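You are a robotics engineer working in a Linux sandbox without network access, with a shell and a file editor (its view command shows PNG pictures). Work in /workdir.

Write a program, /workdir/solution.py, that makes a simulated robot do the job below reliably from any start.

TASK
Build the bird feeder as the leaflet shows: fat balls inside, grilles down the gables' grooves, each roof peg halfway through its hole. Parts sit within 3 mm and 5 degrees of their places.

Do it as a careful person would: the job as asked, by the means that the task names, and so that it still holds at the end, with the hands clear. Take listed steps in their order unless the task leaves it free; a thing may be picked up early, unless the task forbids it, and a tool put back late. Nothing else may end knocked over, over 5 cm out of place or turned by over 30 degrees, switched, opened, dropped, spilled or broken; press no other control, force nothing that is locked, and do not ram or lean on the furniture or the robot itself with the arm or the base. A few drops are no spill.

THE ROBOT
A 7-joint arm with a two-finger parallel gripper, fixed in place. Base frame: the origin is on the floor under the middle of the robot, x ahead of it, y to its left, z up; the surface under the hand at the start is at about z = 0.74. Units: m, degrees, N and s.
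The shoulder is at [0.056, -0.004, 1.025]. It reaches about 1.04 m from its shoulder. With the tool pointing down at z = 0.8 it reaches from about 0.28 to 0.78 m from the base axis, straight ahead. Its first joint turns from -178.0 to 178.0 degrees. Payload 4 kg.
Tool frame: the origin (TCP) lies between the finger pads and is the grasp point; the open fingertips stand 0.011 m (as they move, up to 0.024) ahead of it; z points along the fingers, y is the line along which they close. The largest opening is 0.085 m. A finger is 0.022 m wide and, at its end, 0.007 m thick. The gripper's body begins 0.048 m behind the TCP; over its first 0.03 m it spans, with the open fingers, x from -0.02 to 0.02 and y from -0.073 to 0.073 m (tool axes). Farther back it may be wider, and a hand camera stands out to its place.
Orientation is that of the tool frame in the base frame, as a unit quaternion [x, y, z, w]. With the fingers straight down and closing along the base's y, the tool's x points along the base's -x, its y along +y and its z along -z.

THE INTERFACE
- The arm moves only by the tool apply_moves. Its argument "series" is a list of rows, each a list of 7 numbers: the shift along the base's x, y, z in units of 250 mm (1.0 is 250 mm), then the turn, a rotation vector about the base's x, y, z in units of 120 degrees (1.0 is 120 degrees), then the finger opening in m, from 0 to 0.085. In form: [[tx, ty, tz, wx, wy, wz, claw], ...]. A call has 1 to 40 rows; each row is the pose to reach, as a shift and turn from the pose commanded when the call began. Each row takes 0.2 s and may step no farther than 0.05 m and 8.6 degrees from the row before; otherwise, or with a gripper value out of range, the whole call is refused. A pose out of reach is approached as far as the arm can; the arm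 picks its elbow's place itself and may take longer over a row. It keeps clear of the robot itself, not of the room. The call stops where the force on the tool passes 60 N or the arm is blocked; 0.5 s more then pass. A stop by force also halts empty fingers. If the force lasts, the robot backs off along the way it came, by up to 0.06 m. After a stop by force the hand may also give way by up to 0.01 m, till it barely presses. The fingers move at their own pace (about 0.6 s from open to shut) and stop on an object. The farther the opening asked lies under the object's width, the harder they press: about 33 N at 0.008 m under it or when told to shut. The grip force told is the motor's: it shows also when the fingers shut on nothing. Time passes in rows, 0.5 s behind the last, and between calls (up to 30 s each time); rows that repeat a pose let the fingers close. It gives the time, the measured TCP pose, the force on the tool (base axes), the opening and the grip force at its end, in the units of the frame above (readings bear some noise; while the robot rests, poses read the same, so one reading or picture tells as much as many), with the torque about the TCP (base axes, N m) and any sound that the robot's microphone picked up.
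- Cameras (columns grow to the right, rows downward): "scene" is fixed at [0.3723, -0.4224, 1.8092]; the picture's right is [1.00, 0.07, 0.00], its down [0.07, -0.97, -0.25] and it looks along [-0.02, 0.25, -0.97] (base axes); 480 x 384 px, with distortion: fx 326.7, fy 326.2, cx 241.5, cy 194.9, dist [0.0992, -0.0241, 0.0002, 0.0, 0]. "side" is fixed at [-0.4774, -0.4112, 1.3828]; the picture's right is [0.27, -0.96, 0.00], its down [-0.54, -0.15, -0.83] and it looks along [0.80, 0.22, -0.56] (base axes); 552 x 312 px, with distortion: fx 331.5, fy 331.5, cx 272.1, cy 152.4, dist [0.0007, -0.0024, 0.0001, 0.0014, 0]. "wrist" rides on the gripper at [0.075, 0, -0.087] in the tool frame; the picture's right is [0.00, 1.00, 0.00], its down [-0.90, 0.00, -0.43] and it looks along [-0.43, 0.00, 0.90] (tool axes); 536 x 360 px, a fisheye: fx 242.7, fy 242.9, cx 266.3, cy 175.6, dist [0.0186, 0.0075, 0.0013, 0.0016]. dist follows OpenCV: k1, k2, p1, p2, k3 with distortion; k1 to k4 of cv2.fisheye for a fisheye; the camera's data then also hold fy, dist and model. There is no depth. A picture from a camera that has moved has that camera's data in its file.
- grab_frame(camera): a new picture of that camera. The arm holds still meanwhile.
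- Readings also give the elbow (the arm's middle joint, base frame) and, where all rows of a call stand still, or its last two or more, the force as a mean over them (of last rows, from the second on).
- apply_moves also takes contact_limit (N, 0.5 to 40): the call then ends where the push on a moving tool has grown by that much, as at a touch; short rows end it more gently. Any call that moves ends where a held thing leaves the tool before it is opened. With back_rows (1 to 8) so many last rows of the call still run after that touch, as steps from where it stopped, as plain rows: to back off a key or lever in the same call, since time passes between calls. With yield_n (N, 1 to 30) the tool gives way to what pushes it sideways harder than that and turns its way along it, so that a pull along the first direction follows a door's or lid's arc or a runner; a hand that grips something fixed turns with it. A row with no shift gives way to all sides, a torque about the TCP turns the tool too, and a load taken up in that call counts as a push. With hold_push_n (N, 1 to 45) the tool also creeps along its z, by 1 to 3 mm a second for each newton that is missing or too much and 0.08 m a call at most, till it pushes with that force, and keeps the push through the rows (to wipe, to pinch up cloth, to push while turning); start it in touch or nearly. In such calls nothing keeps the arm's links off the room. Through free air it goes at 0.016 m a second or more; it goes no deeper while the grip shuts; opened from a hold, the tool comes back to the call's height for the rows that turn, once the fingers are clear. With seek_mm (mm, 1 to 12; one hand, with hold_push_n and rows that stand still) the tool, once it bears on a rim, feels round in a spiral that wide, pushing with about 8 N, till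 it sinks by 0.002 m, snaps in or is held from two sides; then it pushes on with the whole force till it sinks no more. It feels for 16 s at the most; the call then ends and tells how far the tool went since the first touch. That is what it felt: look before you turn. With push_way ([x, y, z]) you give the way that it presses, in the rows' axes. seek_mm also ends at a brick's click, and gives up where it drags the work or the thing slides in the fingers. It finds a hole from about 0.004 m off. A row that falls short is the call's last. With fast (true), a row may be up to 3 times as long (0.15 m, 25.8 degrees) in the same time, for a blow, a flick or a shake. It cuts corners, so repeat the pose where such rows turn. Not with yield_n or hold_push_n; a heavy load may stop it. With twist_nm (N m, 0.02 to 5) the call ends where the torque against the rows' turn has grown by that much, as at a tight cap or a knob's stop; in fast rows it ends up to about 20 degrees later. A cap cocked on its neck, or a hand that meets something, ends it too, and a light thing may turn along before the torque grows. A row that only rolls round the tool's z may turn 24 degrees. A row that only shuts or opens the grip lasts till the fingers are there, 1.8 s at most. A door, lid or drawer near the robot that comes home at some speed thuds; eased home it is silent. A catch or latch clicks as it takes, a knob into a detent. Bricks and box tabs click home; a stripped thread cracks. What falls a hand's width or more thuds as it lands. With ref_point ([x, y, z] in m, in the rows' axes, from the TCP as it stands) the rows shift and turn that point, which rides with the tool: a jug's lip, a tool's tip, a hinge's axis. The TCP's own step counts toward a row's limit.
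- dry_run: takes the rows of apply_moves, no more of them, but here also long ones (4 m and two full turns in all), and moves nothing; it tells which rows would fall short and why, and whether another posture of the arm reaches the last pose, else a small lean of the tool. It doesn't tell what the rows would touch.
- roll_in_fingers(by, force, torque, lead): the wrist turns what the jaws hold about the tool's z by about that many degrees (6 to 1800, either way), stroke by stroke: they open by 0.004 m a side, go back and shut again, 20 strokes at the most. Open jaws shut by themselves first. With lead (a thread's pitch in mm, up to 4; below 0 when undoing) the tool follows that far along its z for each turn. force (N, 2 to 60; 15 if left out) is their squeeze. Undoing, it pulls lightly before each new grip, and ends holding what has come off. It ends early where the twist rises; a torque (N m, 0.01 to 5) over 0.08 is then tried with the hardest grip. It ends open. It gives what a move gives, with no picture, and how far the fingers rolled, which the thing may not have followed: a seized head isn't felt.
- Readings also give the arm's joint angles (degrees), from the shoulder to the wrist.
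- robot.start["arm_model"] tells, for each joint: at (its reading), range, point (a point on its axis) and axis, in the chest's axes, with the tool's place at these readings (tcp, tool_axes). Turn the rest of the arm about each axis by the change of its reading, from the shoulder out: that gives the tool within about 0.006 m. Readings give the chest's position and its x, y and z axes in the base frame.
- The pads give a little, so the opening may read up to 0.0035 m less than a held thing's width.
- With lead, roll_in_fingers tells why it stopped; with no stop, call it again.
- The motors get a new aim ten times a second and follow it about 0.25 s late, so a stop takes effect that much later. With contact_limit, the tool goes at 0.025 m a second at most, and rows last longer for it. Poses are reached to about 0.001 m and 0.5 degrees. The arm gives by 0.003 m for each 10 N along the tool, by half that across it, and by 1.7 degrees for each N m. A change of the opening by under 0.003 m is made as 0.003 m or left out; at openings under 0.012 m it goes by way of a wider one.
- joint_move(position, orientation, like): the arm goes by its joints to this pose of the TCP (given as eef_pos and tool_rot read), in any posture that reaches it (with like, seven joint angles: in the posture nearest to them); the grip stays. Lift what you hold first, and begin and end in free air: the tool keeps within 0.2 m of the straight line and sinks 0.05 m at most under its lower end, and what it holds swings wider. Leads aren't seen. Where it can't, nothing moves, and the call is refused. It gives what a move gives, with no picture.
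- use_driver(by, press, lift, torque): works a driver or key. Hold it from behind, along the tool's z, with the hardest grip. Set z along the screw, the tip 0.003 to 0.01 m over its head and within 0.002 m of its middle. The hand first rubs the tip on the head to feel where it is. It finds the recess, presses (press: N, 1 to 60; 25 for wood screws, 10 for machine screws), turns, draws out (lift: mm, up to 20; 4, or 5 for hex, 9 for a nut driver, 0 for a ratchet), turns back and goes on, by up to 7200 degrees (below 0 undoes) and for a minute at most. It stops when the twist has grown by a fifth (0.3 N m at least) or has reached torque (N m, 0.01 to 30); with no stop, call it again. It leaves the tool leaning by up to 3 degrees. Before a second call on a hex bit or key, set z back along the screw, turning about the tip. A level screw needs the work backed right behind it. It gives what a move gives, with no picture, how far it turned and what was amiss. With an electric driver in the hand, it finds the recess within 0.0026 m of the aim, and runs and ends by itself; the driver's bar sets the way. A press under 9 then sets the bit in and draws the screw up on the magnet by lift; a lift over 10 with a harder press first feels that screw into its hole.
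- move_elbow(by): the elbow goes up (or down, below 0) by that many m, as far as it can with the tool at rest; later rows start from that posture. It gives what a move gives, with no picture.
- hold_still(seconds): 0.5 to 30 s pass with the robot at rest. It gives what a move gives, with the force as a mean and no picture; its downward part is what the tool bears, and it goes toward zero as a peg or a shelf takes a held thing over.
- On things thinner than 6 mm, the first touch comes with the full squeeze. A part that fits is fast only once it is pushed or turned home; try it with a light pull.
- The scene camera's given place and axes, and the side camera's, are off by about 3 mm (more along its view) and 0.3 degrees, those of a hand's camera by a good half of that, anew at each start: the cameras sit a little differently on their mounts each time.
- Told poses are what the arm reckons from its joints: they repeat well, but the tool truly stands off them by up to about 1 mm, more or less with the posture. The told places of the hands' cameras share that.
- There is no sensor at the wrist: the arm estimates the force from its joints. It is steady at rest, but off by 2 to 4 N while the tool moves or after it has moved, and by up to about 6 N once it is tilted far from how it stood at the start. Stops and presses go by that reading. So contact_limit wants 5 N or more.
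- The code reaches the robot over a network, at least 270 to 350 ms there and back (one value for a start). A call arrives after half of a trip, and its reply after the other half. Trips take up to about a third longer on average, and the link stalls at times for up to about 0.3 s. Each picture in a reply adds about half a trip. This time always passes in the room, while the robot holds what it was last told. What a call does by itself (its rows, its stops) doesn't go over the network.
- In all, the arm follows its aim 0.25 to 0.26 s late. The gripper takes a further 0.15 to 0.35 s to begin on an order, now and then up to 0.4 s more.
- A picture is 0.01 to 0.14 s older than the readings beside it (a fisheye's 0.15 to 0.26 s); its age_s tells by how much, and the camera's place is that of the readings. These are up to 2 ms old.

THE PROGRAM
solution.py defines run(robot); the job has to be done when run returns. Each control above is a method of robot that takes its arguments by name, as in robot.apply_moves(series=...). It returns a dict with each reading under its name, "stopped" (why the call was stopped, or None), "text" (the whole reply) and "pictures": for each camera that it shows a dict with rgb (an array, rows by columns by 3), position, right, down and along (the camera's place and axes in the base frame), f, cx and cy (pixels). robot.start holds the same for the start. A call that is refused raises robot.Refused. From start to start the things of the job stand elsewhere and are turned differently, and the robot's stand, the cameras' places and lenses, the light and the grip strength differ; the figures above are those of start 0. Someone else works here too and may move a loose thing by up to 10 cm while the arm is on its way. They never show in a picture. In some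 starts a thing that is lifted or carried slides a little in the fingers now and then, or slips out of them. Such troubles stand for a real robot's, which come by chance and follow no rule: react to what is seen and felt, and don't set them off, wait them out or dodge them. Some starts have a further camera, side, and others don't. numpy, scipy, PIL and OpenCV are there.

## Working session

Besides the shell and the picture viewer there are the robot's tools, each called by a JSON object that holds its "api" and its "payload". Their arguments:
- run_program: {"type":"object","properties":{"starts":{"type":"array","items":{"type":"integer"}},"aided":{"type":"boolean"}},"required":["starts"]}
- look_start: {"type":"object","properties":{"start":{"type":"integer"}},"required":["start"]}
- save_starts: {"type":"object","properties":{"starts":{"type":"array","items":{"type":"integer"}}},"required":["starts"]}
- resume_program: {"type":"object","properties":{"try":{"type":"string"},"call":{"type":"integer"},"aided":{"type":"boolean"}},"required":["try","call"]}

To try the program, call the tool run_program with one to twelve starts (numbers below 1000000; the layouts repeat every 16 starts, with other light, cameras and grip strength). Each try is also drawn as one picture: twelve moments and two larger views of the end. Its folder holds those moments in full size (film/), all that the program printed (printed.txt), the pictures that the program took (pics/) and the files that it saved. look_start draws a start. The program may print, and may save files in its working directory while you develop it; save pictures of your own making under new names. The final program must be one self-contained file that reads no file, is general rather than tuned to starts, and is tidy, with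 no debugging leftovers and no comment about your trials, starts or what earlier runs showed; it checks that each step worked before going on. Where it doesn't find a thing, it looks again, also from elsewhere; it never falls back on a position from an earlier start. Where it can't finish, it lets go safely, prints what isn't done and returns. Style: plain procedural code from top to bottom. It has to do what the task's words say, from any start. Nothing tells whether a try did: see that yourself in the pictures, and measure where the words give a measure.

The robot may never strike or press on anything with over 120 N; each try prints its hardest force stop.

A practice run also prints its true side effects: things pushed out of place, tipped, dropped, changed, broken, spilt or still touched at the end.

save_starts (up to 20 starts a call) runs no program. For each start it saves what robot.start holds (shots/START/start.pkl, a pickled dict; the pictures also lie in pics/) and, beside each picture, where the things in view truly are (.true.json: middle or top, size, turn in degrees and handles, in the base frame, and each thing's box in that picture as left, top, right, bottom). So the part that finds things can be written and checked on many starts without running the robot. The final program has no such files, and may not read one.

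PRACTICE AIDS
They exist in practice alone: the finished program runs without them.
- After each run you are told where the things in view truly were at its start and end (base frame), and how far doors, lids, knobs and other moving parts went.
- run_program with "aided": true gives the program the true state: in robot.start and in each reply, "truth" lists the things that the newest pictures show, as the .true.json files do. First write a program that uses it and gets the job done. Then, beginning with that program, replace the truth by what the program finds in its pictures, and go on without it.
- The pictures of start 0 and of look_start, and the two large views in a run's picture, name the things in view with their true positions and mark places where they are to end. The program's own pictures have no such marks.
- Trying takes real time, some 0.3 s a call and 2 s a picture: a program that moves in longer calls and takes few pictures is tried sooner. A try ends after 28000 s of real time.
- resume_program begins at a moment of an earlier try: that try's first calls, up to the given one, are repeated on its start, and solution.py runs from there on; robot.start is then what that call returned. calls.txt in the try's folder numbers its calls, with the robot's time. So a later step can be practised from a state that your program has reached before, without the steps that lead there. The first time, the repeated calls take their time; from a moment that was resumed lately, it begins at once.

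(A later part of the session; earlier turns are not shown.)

```bash
cd /workdir && cat src/d_motion.py src/e_find.py
```

```text
# ---------------------------------------------------------------- moving the arm

SHOULDER, UPPER_ARM, FOREARM, WRIST = np.array([60.0, 0.0, 1025.0]), 420.8, 314.3, 309.5
FELL_SHORT = "the arm fell short"
ROOM = [box(-405, 900, -265, 400, -100, TABLE), box(-370, 370, -225, 115, TABLE, BOARD),
        np.vstack([rectangle(-190, 350, 122, 400, TABLE), rectangle(-190, 350, 270, 400, 235)]),
        apply(shift(-490) @ turn(z=13.9), box(-200, 0, -1100, 600, -100, 900))]


class Trouble(Exception):
    """A step didn't go as planned."""


def angles_of(T):
    """The heading, lean and roll of a tool pose; the heading runs through the turns that the wrist can make."""
    pointing = T[:3, 2]
    axis = np.cross(-Z, pointing)
    swing = axis / (norm(axis) + 1e-9) * np.degrees(np.arccos(np.clip(-pointing[2], -1, 1)))
    heading = bearing(-(turn(*-swing) @ T)[:3, 0])
    wrist = T[:3, 3] - WRIST * pointing
    inward = 270 + wrap(bearing(apply(inv(S.bench), SHOULDER) - wrist) - 270)
    roll, lean, _ = apply(turn(z=-heading), swing)
    return np.array([inward + wrap(heading - inward), -lean, roll])


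def posture(T):
    """The joint angles that reach a tool pose with the elbow up, or None if it's too near a limit."""
    B = S.bench @ T
    wrist = B[:3, 3] - WRIST * B[:3, 2] - SHOULDER
    span = norm(wrist)
    if not 250 < span < 716:
        return None
    elbow = np.degrees(np.arccos((span ** 2 - UPPER_ARM ** 2 - FOREARM ** 2) / (2 * UPPER_ARM * FOREARM)))
    shoulder = np.degrees(np.arccos(wrist[2] / span)
                          - np.arccos((UPPER_ARM ** 2 + span ** 2 - FOREARM ** 2) / (2 * UPPER_ARM * span)))
    hand = (turn(z=bearing(wrist)) @ turn(y=shoulder + elbow))[:3, :3].T @ B[:3, :3]
    twist, bend = bearing(hand[:, 2]), np.degrees(np.arccos(np.clip(hand[2, 2], -1, 1)))
    spin = wrap(180 - bearing((-hand[2, 0], hand[2, 1])))
    if not 12 < bend < 112 or abs(twist) > 85 or abs(spin) > 165:
        return None
    return [bearing(wrist), shoulder, 0.0, elbow, -twist, bend, spin]


def read(reply):
    base = shift(*1000 * np.array(reply["eef_pos"]))
    base[:3, :3] = Rotation.from_quat(reply["tool_rot"]).as_matrix()
    S.reply, S.tool, S.width = reply, inv(S.bench) @ base, 1000 * reply["width"]


def pose_along(steps, T):
    """The pose on a chain of steps that lies nearest to T."""
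    poses = [nudge(A, difference(A, B) * share) for A, B in zip(steps, steps[1:])
             for share in np.linspace(0, 1, 2 + int(8 * norm(difference(A, B))))]
    return min(poses, key=lambda P: norm(difference(P, T)))


def move(*targets, opening=None, pace=40.0, rest=0, give=8.0, **options):
    """Goes straight from pose to pose, so many mm a row. Gives None, or why it stopped short.

    S.aim follows the commanded pose; give is how far the arm may be pressed off it."""
    S.opening = S.opening if opening is None else float(np.clip(opening, 0, 85))
    steps = [S.aim]
    for target in targets or [S.aim]:
        start, way = steps[-1], difference(steps[-1], target)
        count = int(max(1, np.ceil(norm(way[:3]) / pace), np.ceil(norm(way[3:]) / min(8, pace / 4))))
        steps += [nudge(start, way * k / count) for k in range(1, count + 1)]
    steps += steps[-1:] * rest
    for first in range(0, len(steps) - 1, 20):
        chain = [S.aim] + steps[first + 1:first + 21]
        rows = [difference(S.bench @ S.aim, S.bench @ T) / (250, 250, 250, 120, 120, 120) for T in chain[1:]]
        read(S.robot.apply_moves(series=[row.tolist() + [S.opening / 1000] for row in rows], **options))
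        error = difference(chain[-1], S.tool)
        if S.reply["stopped"] and "contact_limit" in options and norm(S.reply["ft_force"]) < 45:
            S.aim = pose_along(chain, S.tool)
        elif S.reply["stopped"] or norm(error) > 8:
            note('   short', error, p6(chain[-1])[:3], angles_of(chain[-1]), S.reply['joint angles'], p6(S.tool)[:3], angles_of(S.tool), S.reply['text'][-260:].replace('\n', ' '))
            S.aim = S.tool
        else:
            if norm(error) > min(give, 4): note('   off aim', error, give)
            S.aim = chain[-1] if norm(error) < give else S.tool
            continue
        return S.reply["stopped"] or FELL_SHORT
    return None


def surroundings(without=()):
    """Everything on the bench that the hand must keep clear of."""
    solids = ROOM + S.racks
    for part in S.parts:
        if part.pose is not None and part is not S.held and not any(part is other for other in without):
            solids = solids + placed(part.pose, part.kind.hulls)
    return obstacle_set(solids)


def carried_solids():
    return hand_solids(S.width) + (placed(S.grip, S.held.kind.hulls) if S.held else [])


def routes(A, B, obstacles):
    """Ways from A to B that keep their distance from everything, the lowest and shortest first."""
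    solids, start, end = carried_solids(), angles_of(A), angles_of(B)
    length = max(norm(B[:3, 3] - A[:3, 3]), 2.5 * norm(end - start), 1.0)
    first, last = (min(15.0, clearance(T, solids, obstacles) - 1.5) for T in (A, B))
    detours = product((0, 20, 45, 75, 110, 150, 200), (0, -50, -100, -160, 50), (0.35, 0.1, 0.0), (0, 1))
    detours = sorted(detours, key=lambda d: 1.5 * d[0] + abs(d[1]) - 20 * d[2] + 70 * d[3])
    for unchecked, (up, aside, slope, upright) in product((0, 0.25), detours):
        rise = np.array([0, aside, up])
        height = max(norm(rise), 2.5 * upright * norm([start[1:], end[1:]], axis=1).max())
        corners = np.array([(0, 0), (slope, 1), (1 - slope, 1), (1, 0)])
        stations = [(a + (b - a) * k / count, k == count) for a, b in zip(corners, corners[1:])
                    for count in [int(np.ceil(norm((b - a) * (length, height)) / 18))] for k in range(1, count + 1)]
        path = []
        for k, ((share, lift), corner) in enumerate(stations):
            angles = (start + share * (end - start)) * (1 - upright * lift * np.array([0, 1, 1]))
            T = shift(*A[:3, 3] + share * (B - A)[:3, 3] + lift * rise) @ facing(*angles)
            gap = clearance(T, solids, obstacles) if posture(T) or k < unchecked * len(stations) else -np.inf
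            if gap < min(15.0, min(first + share * length / 4, last + (1 - share) * length / 4) + lift * abs(aside) / 4):
                break
            path += [T] * int(corner or k % 2 or gap < 25) + [T] * int(corner and gap < 25)
        else:
            yield path


def risen(T, obstacles):
    """A pose itself or, if it reaches in among other things, the nearest free one straight above it."""
    solids = carried_solids()
    if clearance(T, solids, obstacles) > 0.5:
        return T
    return next((P for up in range(10, 140, 10) for P in [shift(z=up) @ T] if clearance(P, solids, obstacles) > 12), T)


def travel(target, opening=None):
    """Takes the hand and what it holds to a pose, clear of everything. Where the arm falls short, it goes another way."""
    obstacles = surroundings()
    for skipped in (0, 4, 14):
        A, B = risen(S.aim, obstacles), risen(target, obstacles)
        paths = list(islice(routes(A, B, obstacles), skipped + 1))
        if not paths:
            note('   no way', p6(A)[:3], angles_of(A), p6(B)[:3], angles_of(B), bool(posture(A)), bool(posture(B)), clearance(A, carried_solids(), obstacles), clearance(B, carried_solids(), obstacles))
            raise Trouble("no free way")
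        stopped = move(*[A, A] * (A is not S.aim), *paths[-1], *[B, target] * (B is not target), opening=opening, give=2.0)
        if stopped != FELL_SHORT:
            break
    if stopped:
        raise Trouble(stopped)


def look(camera="wrist"):
    return make_view(S.robot.grab_frame(camera=camera)["pictures"][camera], S.width)


def look_at(point, distance, heading=270, lean=0, roll=0, blockers=()):
    """A wrist picture of a point, from about so far beyond the fingers, as near that way as the arm can stand."""
    obstacles, solids = surroundings(), carried_solids()
    changes = product((0, 40, 90), (0, -25, 25, -50, 50), (0, -12, 12, -25, 25, -38, 38), (0, -12, 12, -25, 25))
    changes = sorted(changes, key=lambda c: norm(np.multiply(c, (0.4, 0.6, 1, 1))))
    poses = (T for screens, (farther, *change) in product((list(blockers), []), changes)
             for T in [shift(*point) @ facing(*np.add((heading, lean, roll), change)) @ shift(-35, 0, -distance - farther)]
             if posture(T) and not hidden(np.array([point]), (T @ MOUNT)[:3, 3], screens, 2)[0]
             and clearance(T, solids, obstacles) > 16)
    for T in islice(poses, 8):
        if any(routes(risen(S.aim, obstacles), T, obstacles)):
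            travel(T)
            return look()
    raise Trouble("no place to look from")


# ---------------------------------------------------------------- finding things

OVERVIEW = [((-60, -90, -10), 200, 180, 0), ((-280, -60, -10), 200, 180, 10), ((-270, -130, -10), 200, 270, -15),
            ((-250, -20, -10), 200, 300, -25), ((0, -170, -10), 170, 270, 0), ((300, -150, -10), 190, 270, 0),
            ((330, -60, -10), 190, 360, 0)]
FLOOR_VIEWS = [((60, 0, 0), 100, 360, 0), ((-40, 0, 0), 100, 360, 15), ((0, 0, 0), 90, 270, -25),
               ((-70, 0, 0), 90, 180, -5), ((50, 0, 0), 110, 180, 30)]
UNEXPLORED = [box(-400, -190, -260, 115, BOARD, 140), box(-400, 560, -260, 115, BOARD, 45)]
NARROW = (2.5, 1.7, 1.2, 0.9, 0.9)


def part_of(kind):
    return Record(kind=kind, pose=None, seat=None, home=None, looks=0, last_seen=None, tried=[])


def blockers(part):
    """The planes of all that may hide a part."""
    planes = [planes_of(points) for points in S.racks]
    for other in S.parts:
        pose = S.tool @ S.grip if other is S.held else other.pose
        if other is not part and pose is not None:
            planes += moved_planes(pose, other.kind.hull_planes)
    return planes


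def plainest(kind, T):
    """The same pose of a round part, without any turn about its own round axis."""
    if not kind.round_about:
        return T
    x, z = T[:3, 0] if kind.round_about == "x" else X, T[:3, 2] if kind.round_about == "z" else Z
    y = np.cross(z, x) / norm(np.cross(z, x))
    plain = T.copy()
    plain[:3, :3] = np.c_[x, y, np.cross(x, y)] if kind.round_about == "x" else np.c_[np.cross(y, z), y, z]
    return plain


def settled(kind, T):
    """The nearest pose in which a part rests level on one of its supports."""
    steepest = abs(T[2, :3]).argmax()
    T = nudge(T, np.r_[0, 0, 0, np.degrees(np.cross(T[:3, steepest] * np.sign(T[2, steepest]), Z))])
    return shift(z=min(np.subtract(kind.levels, apply(T, kind.shape.points)[:, 2].min()), key=abs)) @ T


def middle_of(part):
    return apply(part.pose, part.kind.shape.points.mean(axis=0))


def identify(kind, views):
    """Gives a pose to as many missing parts of a kind as the views show."""
    for part in [part for part in S.parts if part.kind is kind and part.pose is None]:
        others = [other for other in S.parts if other.pose is not None and other is not S.held]
        alike = [points for other in others if other.kind.colour == kind.colour and kind is not GABLE
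                 for points in placed(other.pose, other.kind.hulls)]
        taken = [p for other in others for p in moved_planes(other.pose, other.kind.hull_planes)]
        found = []
        for score, guess in likely_places(kind, views, alike):
            near = sorted([view for view in views if project(view, guess[None, :3, 3])[1][0]],
                          key=lambda view: norm(camera_of(view)[:3, 3] - guess[:3, 3]))[:4]
            pose, support = best_fit(kind, guess, near, blockers(part), kind.slack, tries=6, twins=kind.twins)
            points = apply(pose, kind.shape.points)
            core = 0.5 * (points + points.mean(axis=0))
            overlap = max([(depth_in(planes, core) > -4).mean() for planes in taken], default=0)
            note('   candidate', kind.name, p6(pose), round(score, 2), round(support, 2), round(overlap, 2))
            if support > 0.36 and overlap < 0.2 and points[:, 2].min() > TABLE - 8:
                found.append((support * np.sqrt(score), plainest(kind, pose)))
        if not found:
            return
        part.pose = max(found, key=lambda entry: entry[0])[1]
        note('found', kind.name, p6(part.pose), off(kind, part.pose))


def set_bench(T):
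    """Moves the bench frame to the level pose nearest to T."""
    level = shift(*T[:2, 3]) @ turn(z=bearing(T[:3, 0]))
    S.bench, S.aim, S.tool = S.bench @ level, inv(level) @ S.aim, inv(level) @ S.tool


def find_floor():
    """Takes the hand over the feeder's floor and puts the bench frame there."""
    views = [make_view(picture, S.width) for picture in S.robot.start["pictures"].values()]
    for attempt in range(4):
        set_bench(floor_guesses(views)[0] if attempt == 0 else inv(S.bench) @ shift(z=776) @ floor_guesses(views)[0])
        over = shift(0, -120, 250) @ facing(270)
        lifted = shift(z=max(0, 250 - S.aim[2, 3])) @ S.aim
        if posture(over) and not move(lifted, shift(*over[:3, 3] - lifted[:3, 3]) @ lifted):
            goal = S.bench @ over
            read(S.robot.joint_move(position=(goal[:3, 3] / 1000).tolist(), like=[float(q) for q in posture(over)],
                                    orientation=Rotation.from_matrix(goal[:3, :3]).as_quat().tolist()))
            S.aim = over
            view = look()
            S.white = board_white(view, np.eye(4))
            if S.white is not None:
                pose, support = fit(FLOOR, np.eye(4), [view], (15, 15, 4, 0.1, 0.1, 4),
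                                    widths=(12, 9, 7, 5, 3.5, 2.5, 1.7, 1.2, 0.9))
                note('floor', p6(pose), support)
                if support > 0.5:
                    set_bench(pose)
                    return view
        S.bench, S.aim = shift(z=776), inv(shift(z=776)) @ S.bench @ S.aim
        move(shift(y=(120, -240, 120, 0)[attempt], z=40) @ S.aim)
        views = [look(), look("scene")]
    raise Trouble("the feeder's floor wasn't found")


def survey():
    """Looks over the whole bench, learns how the wrist camera sits and finds the parts."""
    views = [find_floor()] + [look_at(*entry) for entry in OVERVIEW + FLOOR_VIEWS]
    S.floor.pose = S.floor_measured = calibrate(FLOOR, np.eye(4), views)
    note('calibrated', p6(S.floor.pose), p6(S.mount_error))
    S.racks = []
    for kind in (ROOF, GABLE, GRILLE, PERCH, BALL, PEG, SEED_CUP, NUT_CUP):
        identify(kind, views[:1 + len(OVERVIEW)])
        S.racks += [points for part in S.parts if part.kind is kind and part.pose is not None
                    for points in placed(part.pose, kind.rack)]


def search(kind, near=None):
    """Looks for missing parts of a kind: first round a place, if one is given, then over the whole bench."""
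    def missing():
        return sum(part.kind is kind and part.pose is None for part in S.parts)

    before = missing()
    rounds = [[((near[0], near[1], -10), 190, heading, 0) for heading in (180, 270, 360)]] if near is not None else []
    rounds += [OVERVIEW, [((x, y, -10), 190, heading, lean) for x, y, heading, lean in (
        (330, 20, 180, 0), (400, -150, 300, 0), (100, -180, 200, 0), (0, 60, 270, 0), (-150, -190, 340, 0),
        (-330, -180, 200, 0), (-340, 40, 270, -10), (-340, 40, 180, 0))]]
    for places in rounds:
        identify(kind, [look_at(*entry) for entry in places])
        if missing() < before:
            return
    raise Trouble(f"a {kind.name} wasn't found")


def locate(part, expected=None):
    """Measures a part from two sides. It counts as level, or as expected, unless it clearly isn't."""
    kind, others = part.kind, blockers(part)
    sides = np.add(kind.sides, ((0, 0), (20, 0), (-20, 8))[part.looks % 3])
    sides, part.looks = sorted(sides, key=lambda side: abs(side[0] - angles_of(S.aim)[0])), part.looks + 1
    distance = 60 + 0.4 * np.ptp(kind.shape.points, axis=0).max()
    views = [look_at(middle_of(part), distance, *side, blockers=others) for side in sides]
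    slack, twins = (kind.slack, kind.twins) if expected is None else (np.minimum(kind.slack, 2.5), ())
    pose = best_fit(kind, part.pose, views, others, slack, twins=twins)[0]
    pose, support = fit(kind, pose, views, np.add(slack, 0.02), pose, others, NARROW)
    expected = settled(kind, plainest(kind, pose)) if expected is None else expected
    plain, nearly = fit(kind, expected, views, (1.5, 1.5, 1, 0.05, 0.05, 1), None, others, NARROW)
    note('   loose', p6(pose), round(support, 2), 'plain', round(nearly, 2))
    if nearly > 0.88 * support:
        pose, support = plain, nearly
    latest = fit(kind, pose, views[-1:], (1, 1, 1, 0.3, 0.3, 0.3), None, others, NARROW)[1]
    note('located', kind.name, p6(pose), round(support, 2), round(latest, 2), off(kind, pose))
    if support < 0.38 or latest < 0.25:
        lose(part, part.pose)
    part.pose = grooves_forward(pose, views, others) if kind is GABLE else plainest(kind, pose)
    return views


def lose(part, near):
    part.pose, part.seat, part.last_seen = None, None, near[:3, 3]
    raise Trouble(f"the {part.kind.name} isn't where it was")
```

```bash
cd /workdir && cat src/f_handle.py
```

```text
# ---------------------------------------------------------------- taking and fitting parts

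FINGER_ROOM = np.array(list(product((-14, 0, 14), (-50, -40, 40, 50), (-25, -10, 5))))
PECKS = np.array([0.35 * np.sqrt(k) * np.array([np.cos(2.4 * k), np.sin(2.4 * k)]) for k in range(18)])


def standing_gables():
    gables = [part for part in S.parts if part.kind is GABLE and part.seat is not None]
    return sorted(gables, key=lambda gable: gable.seat[0, 3])


def seat_pose(kind, seat):
    """Where a seat is now: on the floor, between the gables or in one of them."""
    gables = standing_gables()
    if kind is PEG:
        gable = gables[int(seat[0, 3] > 0)]
        return gable.pose @ inv(gable.seat) @ seat
    if kind in (GRILLE, ROOF):
        height = 100 if kind is GRILLE else 142
        left, right = (apply(inv(S.floor.pose) @ gable.pose, height * Z) for gable in gables)
        return S.floor.pose @ shift(*(left + right) / 2 - height * Z) @ turn(z=bearing(right - left)) @ seat
    return S.floor.pose @ seat


def way_in(kind, seat):
    """For the last stretch: where the hand leaves the part, the way it goes there and where it waits before."""
    pose = seat_pose(kind, seat)
    way = pose[:3, 0] if kind is PEG else -S.floor.pose[:3, 2]
    end = shift(*-kind.short * way) @ pose
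    wait = -23 * way + 22 * Z if kind is PEG else (-0.35 * seat[0, 3] * (kind is BALL), 0, kind.entry + 24)
    return end, way, shift(*wait) @ end


def tilt_of(T):
    return np.degrees(np.arccos(np.clip(-T[2, 2], -1, 1)))


def best_spin(kind, pose, hold, opening, lifts, obstacles, extra=lambda T: 0):
    """Of the equal ways to lay a hold on a part, the handiest one that keeps clear: its cost and its spin."""
    solids, best = hand_solids(opening), (np.inf, None)
    tools = [pose @ spin @ hold for spin in kind.spins]
    options = [(0.35 * tilt_of(T) + 0.02 * abs(angles_of(T)[0] - 270), T, spin)
               for T, spin in zip(tools, kind.spins) if tilt_of(T) < 62 and posture(T)]
    for cost, T, spin in sorted(options, key=lambda option: option[0]):
        if cost > best[0]:
            break
        path = [T, T @ shift(z=-20), T @ shift(z=-45)] + [shift(*lift) @ T for lift in lifts]
        gap = clearance(T, solids, obstacles)
        if gap > 1 and all(posture(P) and posture(shift(y=8) @ P) for P in path):
            gap = min([gap] + [clearance(P, solids, obstacles) for P in path[1:]])
            cost += 3 * max(0, 7 - gap) + extra(T)
            if gap > 1 and cost < best[0]:
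                best = cost, spin
    return best


def best_landing(part, seat, hold, obstacles):
    """The cost and spin of the handiest way to seat a part with this hold."""
    kind = part.kind
    end, way, wait = way_in(kind, seat)
    lifts = [(wait - end)[:3, 3], -(kind.entry + 5) * way, -0.5 * kind.entry * way]
    return best_spin(kind, end, hold, kind.width + 7, lifts, obstacles)


def plan_grasp(part, views, seat=None, stand=None):
    """The handiest grasp that both takes a part and sets it on a seat, or stands it on the board, or None."""
    def risk(T):
        failed = sum(np.exp(-(norm(turn_between(T, tried)) / 25) ** 2) for tried in part.tried)
        return 30 * failed + (60 * clutter(views, apply(T, FINGER_ROOM)) if kind is BALL else 0)

    kind, obstacles, plans = part.kind, surroundings([part]), []
    for hold in kind.grasps:
        leave, last = (best_landing(part, seat, hold.tool, obstacles) if stand is None else
                       best_spin(kind, stand, hold.tool, kind.width + kind.gape, [40 * Z], obstacles))
        for gape in (kind.gape, kind.gape / 2) if last is not None else ():
            take, spin = best_spin(kind, part.pose, hold.tool, kind.width + gape, [35 * Z], obstacles, risk)
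            if spin is not None:
                plans.append(Record(cost=hold.cost + take + leave + 1.5 * (kind.gape - gape), hold=hold.tool,
                                    spin=spin, opening=kind.width + gape, last=last))
    return min(plans, key=lambda plan: plan.cost, default=None)


def holding():
    return abs(S.width - S.held.kind.width) < 5 and S.width > 1.2 and S.reply["finger_force"] > 3


def take(part, plan):
    """Grips a part as planned and lifts it clear."""
    kind, others = part.kind, blockers(part)
    part.tried.append(part.pose @ plan.spin @ plan.hold)
    travel(part.tried[-1] @ shift(z=-45), plan.opening)
    pose, support = fit(kind, part.pose, [look()], (0.7, 0.7, 0.5, 0.2, 0.2, 0.4), None, others, NARROW)
    note('last look', difference(part.pose, pose), round(support, 2), off(kind, pose))
    if 0 < support < 0.3:
        part.tried.pop()
        raise Trouble(f"the {kind.name} has moved")
    tool = pose @ plan.spin @ plan.hold
    if move(tool, pace=5, contact_limit=8) and norm((S.tool - tool)[:3, 3]) > 2.5:
        move(S.aim @ shift(z=-45), pace=10)
        raise Trouble(f"the hand met something on its way to the {kind.name}")
    move(opening=kind.width - kind.squeeze)
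    move(rest=1)
    S.held, S.hold, part.pose = part, plan.hold, pose @ plan.spin
    part.home = part.pose if part.seat is None else part.home
    S.grip = S.grip_taken = shift(*(inv(S.tool) @ tool)[:3, 3] * (1, 0, 1)) @ inv(plan.hold)
    note('gripped', round(S.width, 1), S.reply['finger_force'], difference(S.tool, tool))
    if not holding():
        let_go(plan.opening)
        raise Trouble(f"the fingers missed the {kind.name}")
    part.tried = []
    rise, part.seat = 35 + (kind.entry if part.seat is not None else 0), None
    stopped = move(shift(z=rise) @ S.aim, pace=6)
    if stopped:
        raise Trouble(stopped)


def let_go(opening):
    """Opens the fingers and draws them off the part."""
    move(opening=opening)
    move(rest=1)
    S.held = None
    move(S.aim @ shift(z=-20), S.aim @ shift(z=-45), pace=8)


def check_grip(view):
    """Measures how the held part sits in the fingers now. Gives whether it has slid or turned since the last look."""
    kind, tool, others = S.held.kind, tool_of(view), blockers(S.held)
    shown, whole = (len(visible_edges(kind, tool @ S.grip, view, screens)[0]) for screens in (others, []))
    if shown < 0.7 * whole:
        note('   unseen', kind.name, shown, whole)
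        return False
    pose, support = fit(kind, tool @ S.grip_taken, [view], np.add(kind.play, 0.01), tool, others, NARROW)
    slid, better = best_fit(kind, tool @ S.grip, [view], others, kind.sliding, tool, 14) if kind.sliding else (pose, 0)
    note('grip', difference(S.grip_taken, inv(tool) @ pose), round(support, 2), difference(S.grip_taken, inv(tool) @ slid), round(better, 2), off(kind, pose))
    if better > 1.15 * support + 0.03:
        pose, support, S.grip_taken = slid, better, inv(tool) @ slid
    if not holding() or (kind.sliding and support < 0.25):
        raise Trouble(f"the {kind.name} isn't in the fingers as it was")
    before, S.grip = S.grip, inv(tool) @ pose
    change = difference(before, S.grip)
    return norm(change[:3]) > 3 or norm(change[3:]) > 2.5


def swung(angle):
    """The grip of a grille that has swung by so much between the finger pads."""
    return shift(z=11) @ turn(y=angle) @ shift(z=-11) @ S.grip_taken


def swing_seen(view):
    """How far the grille has swung, told by where a gable's green begins beyond its lower corner."""
    angles = np.arange(-8, 12, 0.25)
    corners = np.array([apply(tool_of(view) @ swung(angle), (84, 0, -40)) for angle in angles])
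    green = sample(colour_map(view, "green"), project(view, corners)[0][None])[0]
    note('   swing', angles[np.argmax(np.r_[green[:-1] > 0.5, True])], ''.join(str(int(9 * g)) for g in green[::2]))
    return angles[np.argmax(np.r_[green[:-1] > 0.5, True])]


def measure_swing(level):
    """The camera sees a held grille only edge on, so its corner is shown against the top of a gable."""
    gable = max(standing_gables(), key=lambda gable: (inv(level) @ gable.pose)[0, 3])
    hover = shift(*apply(gable.pose, (-4, 0, 175)) - apply(level, (84, 0, -40))) @ level
    for _ in range(4):
        travel(hover @ inv(S.grip))
        angle = swing_seen(look())
        S.grip = S.grip_taken = swung(angle)
        note('   swung', difference(inv(GRILLE.grasps[0].tool), S.grip), off(GRILLE, S.tool @ S.grip))
        if not holding() or tilt_of(level @ inv(S.grip)) > 22:
            break
        if abs(angle) < 3.5:
            return
    raise Trouble("the grille isn't in the fingers as it was")


def floor_now(views):
    """The floor's pose as the views show it, or as it was if they show too little of it."""
    others = [planes - (0, 0, 0, 3) for planes in blockers(S.floor)]
    samples = sum(len(visible_edges(FLOOR, S.floor_measured, view, others)[0]) for view in views)
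    if samples < 60:
        return S.floor.pose
    pose, support = fit(FLOOR, S.floor_measured, views, (0.8, 0.8, 0.3, 0.04, 0.04, 0.3), None, others, (3.5,) + NARROW)
    note('site', difference(S.floor_measured, pose), round(support, 2), samples)
    if support > 0.4:
        return pose
    pose, better = best_fit(FLOOR, pose, views, others, (25, 25, 0.3, 0.04, 0.04, 6), tries=20)
    note('   site again', difference(S.floor_measured, pose), round(better, 2))
    if samples < 150 or better < max(0.5, 1.5 * support):
        return S.floor.pose
    S.floor_measured = pose
    return pose


def check_site(views):
    """Measures the floor and the standing gables afresh; what is fitted already goes along with the floor."""
    S.floor.pose = floor_now(views)
    for part in S.parts:
        if part.seat is not None:
            part.pose = S.floor.pose @ part.seat
    for gable in standing_gables():
        pose, support = fit(GABLE, gable.pose, views, (0.6, 0.6, 0.4, 0.05, 0.15, 0.4), gable.pose, blockers(gable), NARROW)
        note('   gable', difference(gable.pose, pose), round(support, 2))
        if support > 0.3:
            gable.pose = pose


def line_up(target, tip, way):
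    """Brings the tool to a pose so closely that the tip, given in the tool's frame, is on its line."""
    stopped = move(target, pace=4, contact_limit=8)
    for _ in range(4):
        miss, twist = apply(target, tip) - apply(S.tool, tip), turn_between(S.tool, target) @ way
        miss, twist = miss - (miss @ way) * way, twist * (abs(twist) > 0.2) * (S.held.kind in (PERCH, GRILLE, ROOF))
        if stopped or (norm(miss) < 0.35 and not twist):
            break
        stopped = move(nudge(S.aim, 0.7 * np.r_[miss, twist * way]))
    return stopped


def first_steps(kind, end, way, camera):
    """The poses by which a part gets its first hold. A long part dips one corner in, wiggles it outward into its
    place and is then levelled. A peg leans its gable over a little and circles till that drops onto it."""
    lead = kind.lead_in
    if kind is PEG:
        radii = np.sqrt(np.linspace(0, 1, 50)) * 1.7
        spiral = [(4, r * np.cos(15 * r), r * np.sin(15 * r)) for r in radii]
        return [end @ shift(depth - kind.entry, u, v) for depth, u, v in [(-2, 0, 0)] + spiral + [(4, 0, 0)]]
    if lead is None:
        return [shift(*-(kind.entry - depth) * way) @ end for depth in (-1.5, min(6, kind.entry - 1))]
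    pivot = shift(*np.multiply(lead.corner, (np.sign(apply(inv(end), camera)[0]), 1, 1)))
    side = np.sign(pivot[0, 3])
    wiggles = [(out, lead.wiggle * (-1) ** k) for k, out in enumerate(np.linspace(-3.5, -1, 5)) if lead.wiggle]
    places = [(-lead.margin, 0, -2, lead.tilt)]
    places += [(out, across, lead.depth, lead.tilt) for out, across in [(-lead.margin, 0)] + wiggles + [(lead.push, 0)]]
    places += [(lead.push, 0, lead.depth, 0), (0, 0, lead.depth, 0)]
    return [end @ shift(side * out, across, kind.entry - depth) @ pivot @ turn(y=side * tilt) @ inv(pivot)
            for out, across, depth, tilt in places]


def gable_gives_way(view, seat):
    """Whether a peg pushes its gable over instead of going into it."""
    gable = standing_gables()[int(seat[0, 3] > 0)]
    pose = best_fit(GABLE, gable.pose, [view], blockers(gable), (0.4, 0.4, 0.3, 0.1, 2, 0.3))[0]
    note('   gives', apply(inv(gable.pose) @ pose, 125 * Z) - 125 * Z, off(GABLE, pose))
    return apply(inv(gable.pose) @ pose, 125 * Z)[0] > 2.5


def advance(goal, way, beyond, pace, limit):
    """Goes along a way till the tool is so far beyond a goal, or meets something. Gives why it stopped short."""
    left = (goal - S.tool)[:3, 3] @ way + beyond
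    return move(shift(*left * way) @ S.aim, pace=pace, contact_limit=limit) if left > 1 else None


def put(part, seat):
    """Carries the held part to its seat, feels it in and lets go."""
    kind = part.kind
    spin = best_landing(part, seat, inv(S.grip), surroundings())[1]
    if spin is None:
        raise Trouble(f"the {kind.name} can't be fitted as it is held")
    shifted, allowed = True, 3
    for attempt, (u, v) in enumerate({"roof peg": 3 * PECKS[:10], "grille": PECKS[:7]}.get(kind.name, PECKS)):
        end, way, wait = way_in(kind, seat)
        if kind is GRILLE:
            measure_swing(end @ spin)
        if attempt == 0 or kind is GRILLE:
            travel(wait @ spin @ inv(S.grip))
            check_grip(look())
        if shifted or attempt % 5 == 0 or kind is GRILLE:
            move(shift(*-(kind.entry + 5) * way) @ end @ spin @ inv(S.grip), pace=5, contact_limit=8)
            view = look()
            check_grip(view)
            check_site([view])
            end, way, _ = way_in(kind, seat)
        end, hold = end @ (shift(0, u, v) if kind is PEG else shift(u, v)), spin @ inv(S.grip)
        steps = [pose @ hold for pose in first_steps(kind, end, way, (end @ hold @ MOUNT)[:3, 3])]
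        tip = apply(inv(hold), kind.tip)
        stopped = line_up(steps[0], tip, way)
        note('   lined', apply(inv(end) @ S.tool, tip) - kind.tip, turn_between(steps[0], S.tool))
        lag = shift(*(S.aim - steps[0])[:3, 3])
        stopped = stopped or move(*[lag @ step for step in steps[1:]], pace=1.5, contact_limit=8 if kind is PEG else 6)
        shifted = False
        if not stopped:
            view = look()
            shifted = swing_seen(view) > 3 if kind is GRILLE else check_grip(view)
            shifted = shifted or (kind is PEG and gable_gives_way(view, seat))
        if not (stopped or shifted):
            advance(end @ hold, way, -4, 3, 9) or advance(end @ hold, way, 8 if kind is PEG else 4, 1, 6)
        left = (end @ hold - S.tool)[:3, 3] @ way
        note('put', attempt, round(left, 2), apply(inv(end) @ S.tool, tip) - kind.tip, turn_between(end @ hold, S.tool), S.reply['ft_force'], bool(stopped), shifted)
        if not holding():
            raise Trouble(f"the {kind.name} left the fingers")
        allowed += 4 * (left < kind.entry - 4 and kind is not PEG)
        if left < min(allowed, max(3, kind.entry - 4), 15) and not shifted:
            if kind is PEG:
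                move(shift(*min(0, left + 1) * way) @ S.aim, pace=2)
            part.pose, part.seat, part.looks = plainest(kind, S.tool @ S.grip), seat, 0
            let_go(kind.width + 7)
            return
        move(shift(*-(kind.entry + 4 - left) * way) @ S.aim, pace=4)
    raise Trouble(f"the {kind.name} doesn't go in")


def put_back(part):
    """Sets the held part down where it lay before. A grille that has swung levels itself on the board."""
    hold = S.hold if part.kind is GRILLE else inv(S.grip)
    spin = best_spin(part.kind, part.home, hold, part.kind.width + 7, [34 * Z], surroundings(),
                     lambda T: 0.2 * norm(turn_between(T, S.aim)))[1]
    part.pose = part.home if spin is None else part.home @ spin
    home = part.pose @ hold
    above = risen(shift(z=34) @ home, surroundings())
    travel(above)
    for u, v in 2 * PECKS[:14]:
        move(shift(u, v) @ above, pace=6)
        advance(home, -Z, 2, 2, 7)
        if part.kind not in (GABLE, GRILLE) or (S.tool - home)[2, 3] < 8:
            break
    let_go(part.kind.width + part.kind.gape)


def stand_upright(part, views):
    """Moves a part that lies awkwardly to a free place on the board, from where it can be taken better."""
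    kind, obstacles = part.kind, surroundings([part])
    places = [shift(x, y, BOARD - kind.shape.points[:, 2].min()) for x in range(-260, 130, 30) for y in (-195, -160, -125)]
    room = obstacle_set(placed(shift(z=30), S.racks) + placed(S.floor.pose @ shift(z=30), FLOOR.hulls) + [
        points for other in S.parts if other is not part and other.pose is not None
        for points in placed(other.pose, other.kind.hulls)])
    places = [T for T in places if clearance(shift(z=25) @ T, kind.hulls, room) > 12]
    for stand in sorted(places, key=lambda T: abs(T[0, 3] + 90))[:6] if kind not in (GABLE, GRILLE) else ():
        plan = plan_grasp(part, views, stand=stand)
        if plan is not None:
            note('stand', p6(stand), round(plan.cost, 1), angles_of(part.pose @ plan.spin @ plan.hold), angles_of(stand @ plan.last @ plan.hold))
            take(part, plan)
            travel(shift(z=40) @ stand @ plan.last @ inv(S.grip))
            check_grip(look())
            part.home = stand @ plan.last
            return put_back(part)
    raise Trouble(f"there is no way to grip the {kind.name}")


def misfit(part):
    """How far a part is off its seat, in mm and degrees. Ways in which its hole or grooves hold it count for less."""
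    seat = seat_pose(PEG, part.seat) if part.kind is PEG else S.floor.pose @ part.seat
    free = {"roof peg": (1, 0.5, 0.3), "grille": (0.6, 1, 1)}.get(part.kind.name, 1)
    twins = [np.eye(4)] + [turn(z=180)] * (part.kind is not GABLE)
    angle = min(norm(turn_between(plainest(part.kind, seat @ twin), part.pose)) for twin in twins)
    return norm((seat - part.pose)[:3, 3] * free), angle


def push_peg(part):
    """Pushes a started peg on with the shut fingers until it is halfway through its hole."""
    end = seat_pose(PEG, part.seat)
    tools = [end @ shift(-28 - 11, 0, fingertip(0) - 5) @ facing(heading) for heading in (0, 180)]
    tool = min([T for T in tools if posture(T)], key=lambda T: norm(turn_between(T, S.aim)))
    way = end[:3, 0]
    start = shift(*-28 * way) @ tool
    travel(shift(z=40) @ start, opening=0)
    move(rest=2)
    stopped = move(start, pace=5, contact_limit=8) or move(tool, pace=1.5, contact_limit=9, rest=2)
    note('pushed', difference(S.tool, tool), S.reply['ft_force'], bool(stopped))
    part.pose = plainest(PEG, shift(*(S.tool - tool)[:3, 3] @ way * way) @ end)
    move(shift(*-8 * way) @ S.aim, shift(*45 * Z - 8 * way) @ S.aim, pace=8)
```

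```bash
cd /workdir && cat src/g_run.py; cat tail_log.py; cat dev.py; cat lg.sh; cat mkresume.py; cat build.py
```

```text
# ---------------------------------------------------------------- the job

LAST_VIEWS = [((-110, 0, 60), 150, 330, 10), ((0, -60, 40), 150, 270, 25), ((110, 0, 60), 150, 200, 10),
              ((0, 60, 40), 170, 270, -25)]
PARKED = shift(0, -170, 270) @ facing(270)


def fitted_at(seat):
    return next((part for part in S.parts if part.seat is not None and np.allclose(part.seat, seat)), None)


def splay(views):
    """How much farther apart than their feet the gables' tops stand. A grille that has missed a groove splays them."""
    poses = [best_fit(GABLE, gable.pose, views, blockers(gable), (0.4, 0.4, 0.3, 0.1, 2, 0.3))[0] for gable in standing_gables()]
    note('   splay', round(norm((poses[0] - poses[1]) @ (0, 0, 110, 1)) - 176, 1), [off(GABLE, P) for P in poses])
    return norm((poses[0] - poses[1]) @ (0, 0, 110, 1)) - 176


def sits_right(part, views):
    """Whether a fitted part that was just measured is in its place on the floor."""
    measured = part.pose
    check_site(views)
    part.pose = measured
    distance, angle = misfit(part)
    note('FITTED', part.kind.name, round(distance, 1), round(angle, 1), true_seat(part.kind, part.pose))
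    return distance < 2.7 and angle < 4.5 and not (part.kind is GRILLE and splay(views) > 3.5)


def next_loose(kind, seat):
    """The loose part of a kind that lies nearest to a seat; one that has given trouble has to wait."""
    loose = [part for part in S.parts if part.kind is kind and part.seat is None]
    lost = [part for part in loose if part.pose is None and part.last_seen is not None]
    if lost or all(part.pose is None for part in loose):
        search(kind, lost[0].last_seen if lost else None)
    return min([part for part in loose if part.pose is not None],
               key=lambda part: norm((part.pose - seat)[:2, 3]) + 40 * part.looks)


def try_step(kind, seat):
    """Takes one step of the leaflet on from wherever it stands. Gives whether it is done."""
    part = fitted_at(seat) or next_loose(kind, seat)
    views = locate(part, None if part.seat is None else seat_pose(kind, seat))
    if part.seat is not None and sits_right(part, views):
        return True
    if part.seat is not None and part.looks == 1 and kind is not PEG:
        return False
    if part.seat is None or kind is not PEG:
        plan = plan_grasp(part, views, seat)
        if plan is None:
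            stand_upright(part, views)
            return False
        note('plan', round(plan.cost, 1), angles_of(part.pose @ plan.spin @ plan.hold), plan.opening)
        take(part, plan)
        put(part, seat)
    if kind is PEG:
        push_peg(part)
    return False


def recover():
    """After a trouble: lifts the hand clear, and sets down what it still holds or notes what it has lost."""
    part = S.held
    if part and not holding():
        S.held, part.pose, part.last_seen = None, None, S.tool[:3, 3]
        move(opening=part.kind.width + part.kind.gape, rest=2)
    move(shift(z=np.clip(190 - S.aim[2, 3], 0, 50)) @ S.aim, pace=8, contact_limit=12)
    if S.held:
        put_back(part)


def do_step(kind, seat):
    trouble = None
    for _ in range(10):
        try:
            if trouble:
                recover()
            trouble = None
            if try_step(kind, seat):
                return
        except (Trouble, S.robot.Refused) as error:
            trouble = error
            note('TROUBLE', trouble)
    raise Trouble(trouble or f"a {kind.name} doesn't sit right")


def doubtful_steps():
    """Looks over the finished feeder. Gives the steps whose outer parts don't seem to be in their places any more."""
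    views = [look_at(*entry) for entry in LAST_VIEWS]
    check_site(views)
    doubtful = []
    for kind, seat in LEAFLET:
        if kind in (PERCH, SEED_CUP, NUT_CUP, PEG):
            part, expected = fitted_at(seat), seat_pose(kind, seat)
            pose, support = fit(kind, expected, views, (2, 2, 1, 0.3, 0.3, 1), None, blockers(part))
            note('LAST', kind.name, difference(expected, pose), round(support, 2), true_seat(kind, pose))
            if support < 0.4 or norm((pose - expected)[:3, 3]) > 2.5:
                doubtful.append((kind, seat))
    return doubtful


def clear_away():
    """Sets down whatever the hand still holds and takes the hand well away from the feeder."""
    try:
        recover()
        travel(PARKED, opening=85)
    except (Trouble, S.robot.Refused):
        if S.held:
            advance(shift(z=-300) @ S.aim, -Z, 0, 4, 6)
            let_go(S.held.kind.width + S.held.kind.gape)
        move(shift(z=80) @ S.aim, pace=8, contact_limit=12)


def run(robot):
    S.robot, S.bench, S.mount_error = robot, shift(z=776), np.eye(4)
    S.floor, S.held, S.racks = part_of(FLOOR), None, UNEXPLORED
    S.parts = [S.floor] + [part_of(kind) for kind, _ in LEAFLET]
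    read(robot.start)
    S.aim, S.opening = S.tool, 85.0
    steps = LEAFLET[:]
    try:
        survey()
        for last_round in (False, True):
            while steps:
                checkpoint(*steps[0])
                do_step(*steps[0])
                steps.pop(0)
            steps = [] if last_round else doubtful_steps()
        print("The feeder is built.")
    except (Trouble, robot.Refused) as error:
        print(f"Stopped: {error}. Not done:", ", ".join(kind.name for kind, _ in steps) or "the last check")
    clear_away()


# ---- development logging
import pickle, time, traceback, os
np.set_printoptions(suppress=True, linewidth=220, precision=2)
def p6(T): return np.r_[T[:3, 3], Rotation.from_matrix(T[:3, :3]).as_rotvec(degrees=True)].round(2)
LOG = Record(n=0, last=None, t0=time.time(), pics=0, clock=0)
KINDS = {k.name: k for k in (FLOOR, GABLE, BALL, PERCH, PEG, SEED_CUP, NUT_CUP, GRILLE, ROOF)}
TRUE = {'floor': ('feeder floor', 0), 'gable': ('green gable', -62.5), 'fat ball': ('fat ball', 0), 'perch': ('long perch', 0), 'roof peg': ('short roof peg', 0),
        'sunflower seed cup': ('sunflower seed cup', 0), 'peanut cup': ('peanut cup', 0), 'grille': ('wire grille', 0), 'roof': ('red feeder roof', 10)}
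def note(*a):
    with open('log.txt', 'a') as f: f.write(f'[{LOG.n}/{LOG.pics}] ' + ' '.join(str(x) for x in a).replace('  ', ' ').replace('  ', ' ').replace('[ ', '[').replace(' ]', ']') + '\n')
def true_of(kind, T):
    name, dz = TRUE[kind.name]
    c = [(inv(S.bench) @ shift(*np.array(t['centre']) * 1000) @ turn(z=t['yaw']) @ shift(z=dz), t.get('tilt', 0)) for t in LOG.last or [] if t['name'] == name]
    return min(c, key=lambda P: norm((P[0] - T)[:3, 3])) if c else (None, None)
def off(kind, T):
    P, t = true_of(kind, T)
    return '' if P is None else f'vs truth {(T - P)[:3, 3].round(1)} yaw {wrap(bearing(T[:3, 0]) - bearing(P[:3, 0])):.0f} tilt {t}'
def true_seat(kind, T):
    P, t = true_of(kind, T); F, _ = true_of(FLOOR, np.eye(4))
    return '' if P is None else f'TRUE {P[:3, 3].round(1)} yaw {bearing(P[:3, 0]):.0f} tilt {t} floor {None if F is None else F[:3, 3].round(1)}'
def dump(name='log.pkl', **k):
    with open(name, 'ab') as f: pickle.dump(k, f)
def state():
    return dict(bench=S.bench, mount_error=S.mount_error, white=getattr(S, 'white', None), grip=getattr(S, 'grip', None), aim=S.aim, tool=S.tool, opening=S.opening, width=S.width,
                held=next((i for i, p in enumerate(S.parts) if p is S.held), None), parts=[(p.kind.name, p.pose, p.seat) for p in S.parts], homes=[p.home for p in S.parts], racks=S.racks, floor_measured=getattr(S, 'floor_measured', None))
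def checkpoint(kind, seat):
    note('=====', kind.name, seat[:3, 3], 'call', LOG.n, 'real', round(time.time() - LOG.t0), 'cpu', round(time.process_time()), 'clock', LOG.clock)
    dump('check.pkl', call=LOG.n, **state())
class Spy:
    def __init__(self, robot): self.robot = robot; self.start = robot.start; self.Refused = robot.Refused
    def __getattr__(self, name):
        def call(**k):
            r = getattr(self.robot, name)(**k); LOG.n += 1; LOG.clock = r.get('clock', LOG.clock)
            if name == 'grab_frame':
                pic = dict(r['pictures'][k['camera']]); pic['rgb'] = cv2.imencode('.png', pic['rgb'])[1]
                LOG.last = r.get('truth'); LOG.pics += 1
                dump(call=LOG.n, pic=pic, truth=r.get('truth'), **state())
            else:
                q = r.get('joint angles')
                if q is not None and (abs(q[6]) > 168 or q[5] < 8 or abs(q[4]) > 120 or q[3] > 144.5): note('   joints', q, p6(S.aim)[:3], angles_of(S.aim))
                extra = [l for l in r['text'].split('\n') if 'sound' in l.lower() or 'heard' in l.lower()]
                if extra or (r.get('stopped') and 'as much as was asked' not in r['stopped']): note('   !!', r.get('stopped'), extra and extra[0][:200], r['ft_force'])
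                elif r.get('stopped'): note('   stop', r['stopped'][:22], 'of', len(k['series']), 'limit', k.get('contact_limit'), r['ft_force'], r['ft_torque'])
            return r
        return call
real_run = run
def run(robot):
    try: real_run(Spy(robot))
    except Exception:
        note(traceback.format_exc()); print(traceback.format_exc()[-80:])
    note('END real', round(time.time() - LOG.t0), 'cpu', round(time.process_time()), 'clock', LOG.clock)
import sys,pickle,glob,time,json,os
for f in sorted(glob.glob('/workdir/src/*.py'))+['/workdir/tail_log.py']: exec(compile(open(f).read(),f,'exec'))
def note(*a): print(*a)
def overlay(view,items,scale=2,crop=None,hand=False,gain=None,at=None):
    g=gain or 150/S.white.mean()
    im=cv2.resize(np.clip(view.lens['rgb'][...,::-1]*float(g),0,255).astype(np.uint8),None,fx=scale,fy=scale,interpolation=cv2.INTER_CUBIC)
    P=lambda u:tuple(np.round((u*scale+(scale-1)/2)*8).astype(int))
    allp=[]
    for it in items:
        kind,T=it[:2];others=it[2] if len(it)>2 else []
        e,o=visible_edges(kind,T,view,others)
        if not len(e): continue
        pts,gain_,off,tr=match_edges(kind,T,view,e,o,1.0);uv=project(view,pts)[0];allp.append(uv)
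        for u,w in zip(uv,tr): cv2.circle(im,P(u),9,(0,255,255) if w>.4 else (255,0,255),-1,cv2.LINE_AA,3)
    if hand:
        for s in finger_solids(view.opening)+PALM[:1]:
            e=shape([s]).edges;uv,ok=project(view,apply(tool_of(view),e[:,:3]))
            for u in uv[ok]: cv2.circle(im,P(u),8,(255,255,0),-1,cv2.LINE_AA,3)
    if crop:
        c=(np.vstack(allp).min(0)+np.vstack(allp).max(0))/2*scale if allp else np.array(im.shape[1::-1])/2
        if at is not None: c=project(view,np.array([at],float))[0][0]*scale
        im=cv2.getRectSubPix(im,crop,tuple(map(float,c.round())))
    return im
def sheet(ims,cols,name='/workdir/v/o.png'):
    ims=list(ims)
    while len(ims)%cols: ims.append(ims[0]*0)
    cv2.imwrite(name,np.vstack([np.hstack(ims[k:k+cols]) for k in range(0,len(ims),cols)]))
def label(im,t): cv2.putText(im,t,(4,16),0,0.5,(0,0,0),3);cv2.putText(im,t,(4,16),0,0.5,(255,255,255),1);return im
def load(run,name='log.pkl'):
    d=sorted(glob.glob(f'/workdir/runs/{run}'))[-1];out=[]
    with open(d+'/'+name,'rb') as f:
        while True:
            try: e=pickle.load(f)
            except EOFError: break
            if 'pic' in e:
                p=dict(e['pic']);p['rgb']=cv2.imdecode(p['rgb'],1);e['view']=make_view(p,e.get('width',e['opening']))
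            out.append(e)
    return out
def use(e):
    S.bench,S.mount_error,S.white=e['bench'],e['mount_error'],e['white'];LOG.last=e.get('truth')
    if 'aim' in e:
        S.parts=[part_of(KINDS[n]) for n,_,_ in e['parts']]
        for p,(_,P,s) in zip(S.parts,e['parts']): p.pose,p.seat=P,s
        S.floor=S.parts[0];S.held=None if e['held'] is None else S.parts[e['held']]
        S.racks,S.grip,S.aim,S.tool,S.opening,S.width=e['racks'],e['grip'],e['aim'],e['tool'],e['opening'],e['width']
def show(e,scale=1,only=None,**k):
    use(e)
    items=[(p.kind,S.tool@S.grip if p is S.held else p.pose,blockers(p)) for p in S.parts if p.pose is not None and (only is None or p.kind in only)]
    return overlay(e['view'],items,scale,**k)
def local_truth(T):
    out=[]
    for t in T or []:
        P=inv(S.bench)@shift(*np.array(t['centre'])*1000)@turn(z=t['yaw']);out.append((t['name'],P,t.get('tilt',0)))
    return out
#!/bin/bash
# lg.sh RUN [extra patterns to drop]
grep -v "candidate\| found\| site\|\]  gable \[\|lined\|loose\|last look\|gripped\|^eef\|^tool\|^ft_\|^wid\|\]  stop ${2:+\\|$2}" $(ls -d /workdir/runs/$1 | tail -1)/log.txt | sed 's/\] vs truth/] vt/; s/ yaw [-0-9]* tilt/ t/g' | cut -c1-150
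"""mkresume.py RUN STEP: writes tail_resume.py, which restores the state before leaflet step STEP"""
import sys,pickle,base64,glob
d=sorted(glob.glob(f'runs/{sys.argv[1]}'))[-1];E=[]
with open(d+'/check.pkl','rb') as f:
    while True:
        try: E.append(pickle.load(f))
        except EOFError: break
e=[x for x in E if sum(p[2] is not None for p in x['parts'])==int(sys.argv[2])][0]
open('tail_resume.py','w').write(f'''
import base64, sys
def survey():
    e = pickle.loads(base64.b64decode({base64.b64encode(pickle.dumps(e))!r}))
    S.bench, S.mount_error, S.white, S.racks, S.opening = e['bench'], e['mount_error'], e['white'], e['racks'], e['opening']
    for p, (_, P, s) in zip(S.parts, e['parts']): p.pose, p.seat = P, s
    S.floor_measured = e.get('floor_measured', S.floor.pose)
    read(S.robot.hold_still(seconds=0.5)); S.aim = e['aim']; LOG.n = e['call'] + 1
    for p, h in zip(S.parts, e.get('homes') or [None] * 15): p.home = h
    sys._getframe(1).f_locals['steps'][:] = LEAFLET[{sys.argv[3] if len(sys.argv)>3 else sys.argv[2]}:{sys.argv[4] if len(sys.argv)>4 else 14}]
    if {len(sys.argv)>4}: globals()['doubtful_steps'] = list
''')
print(d,'call',e['call'])
import sys,glob
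s=''.join(open(f).read() for f in sorted(glob.glob('/workdir/src/*.py')))
for t in sys.argv[1:]: s+=open(f'/workdir/tail_{t}.py').read()
open('/workdir/solution.py','w').write(s); compile(s,'s','exec'); print(len(s.splitlines()),'lines')
```

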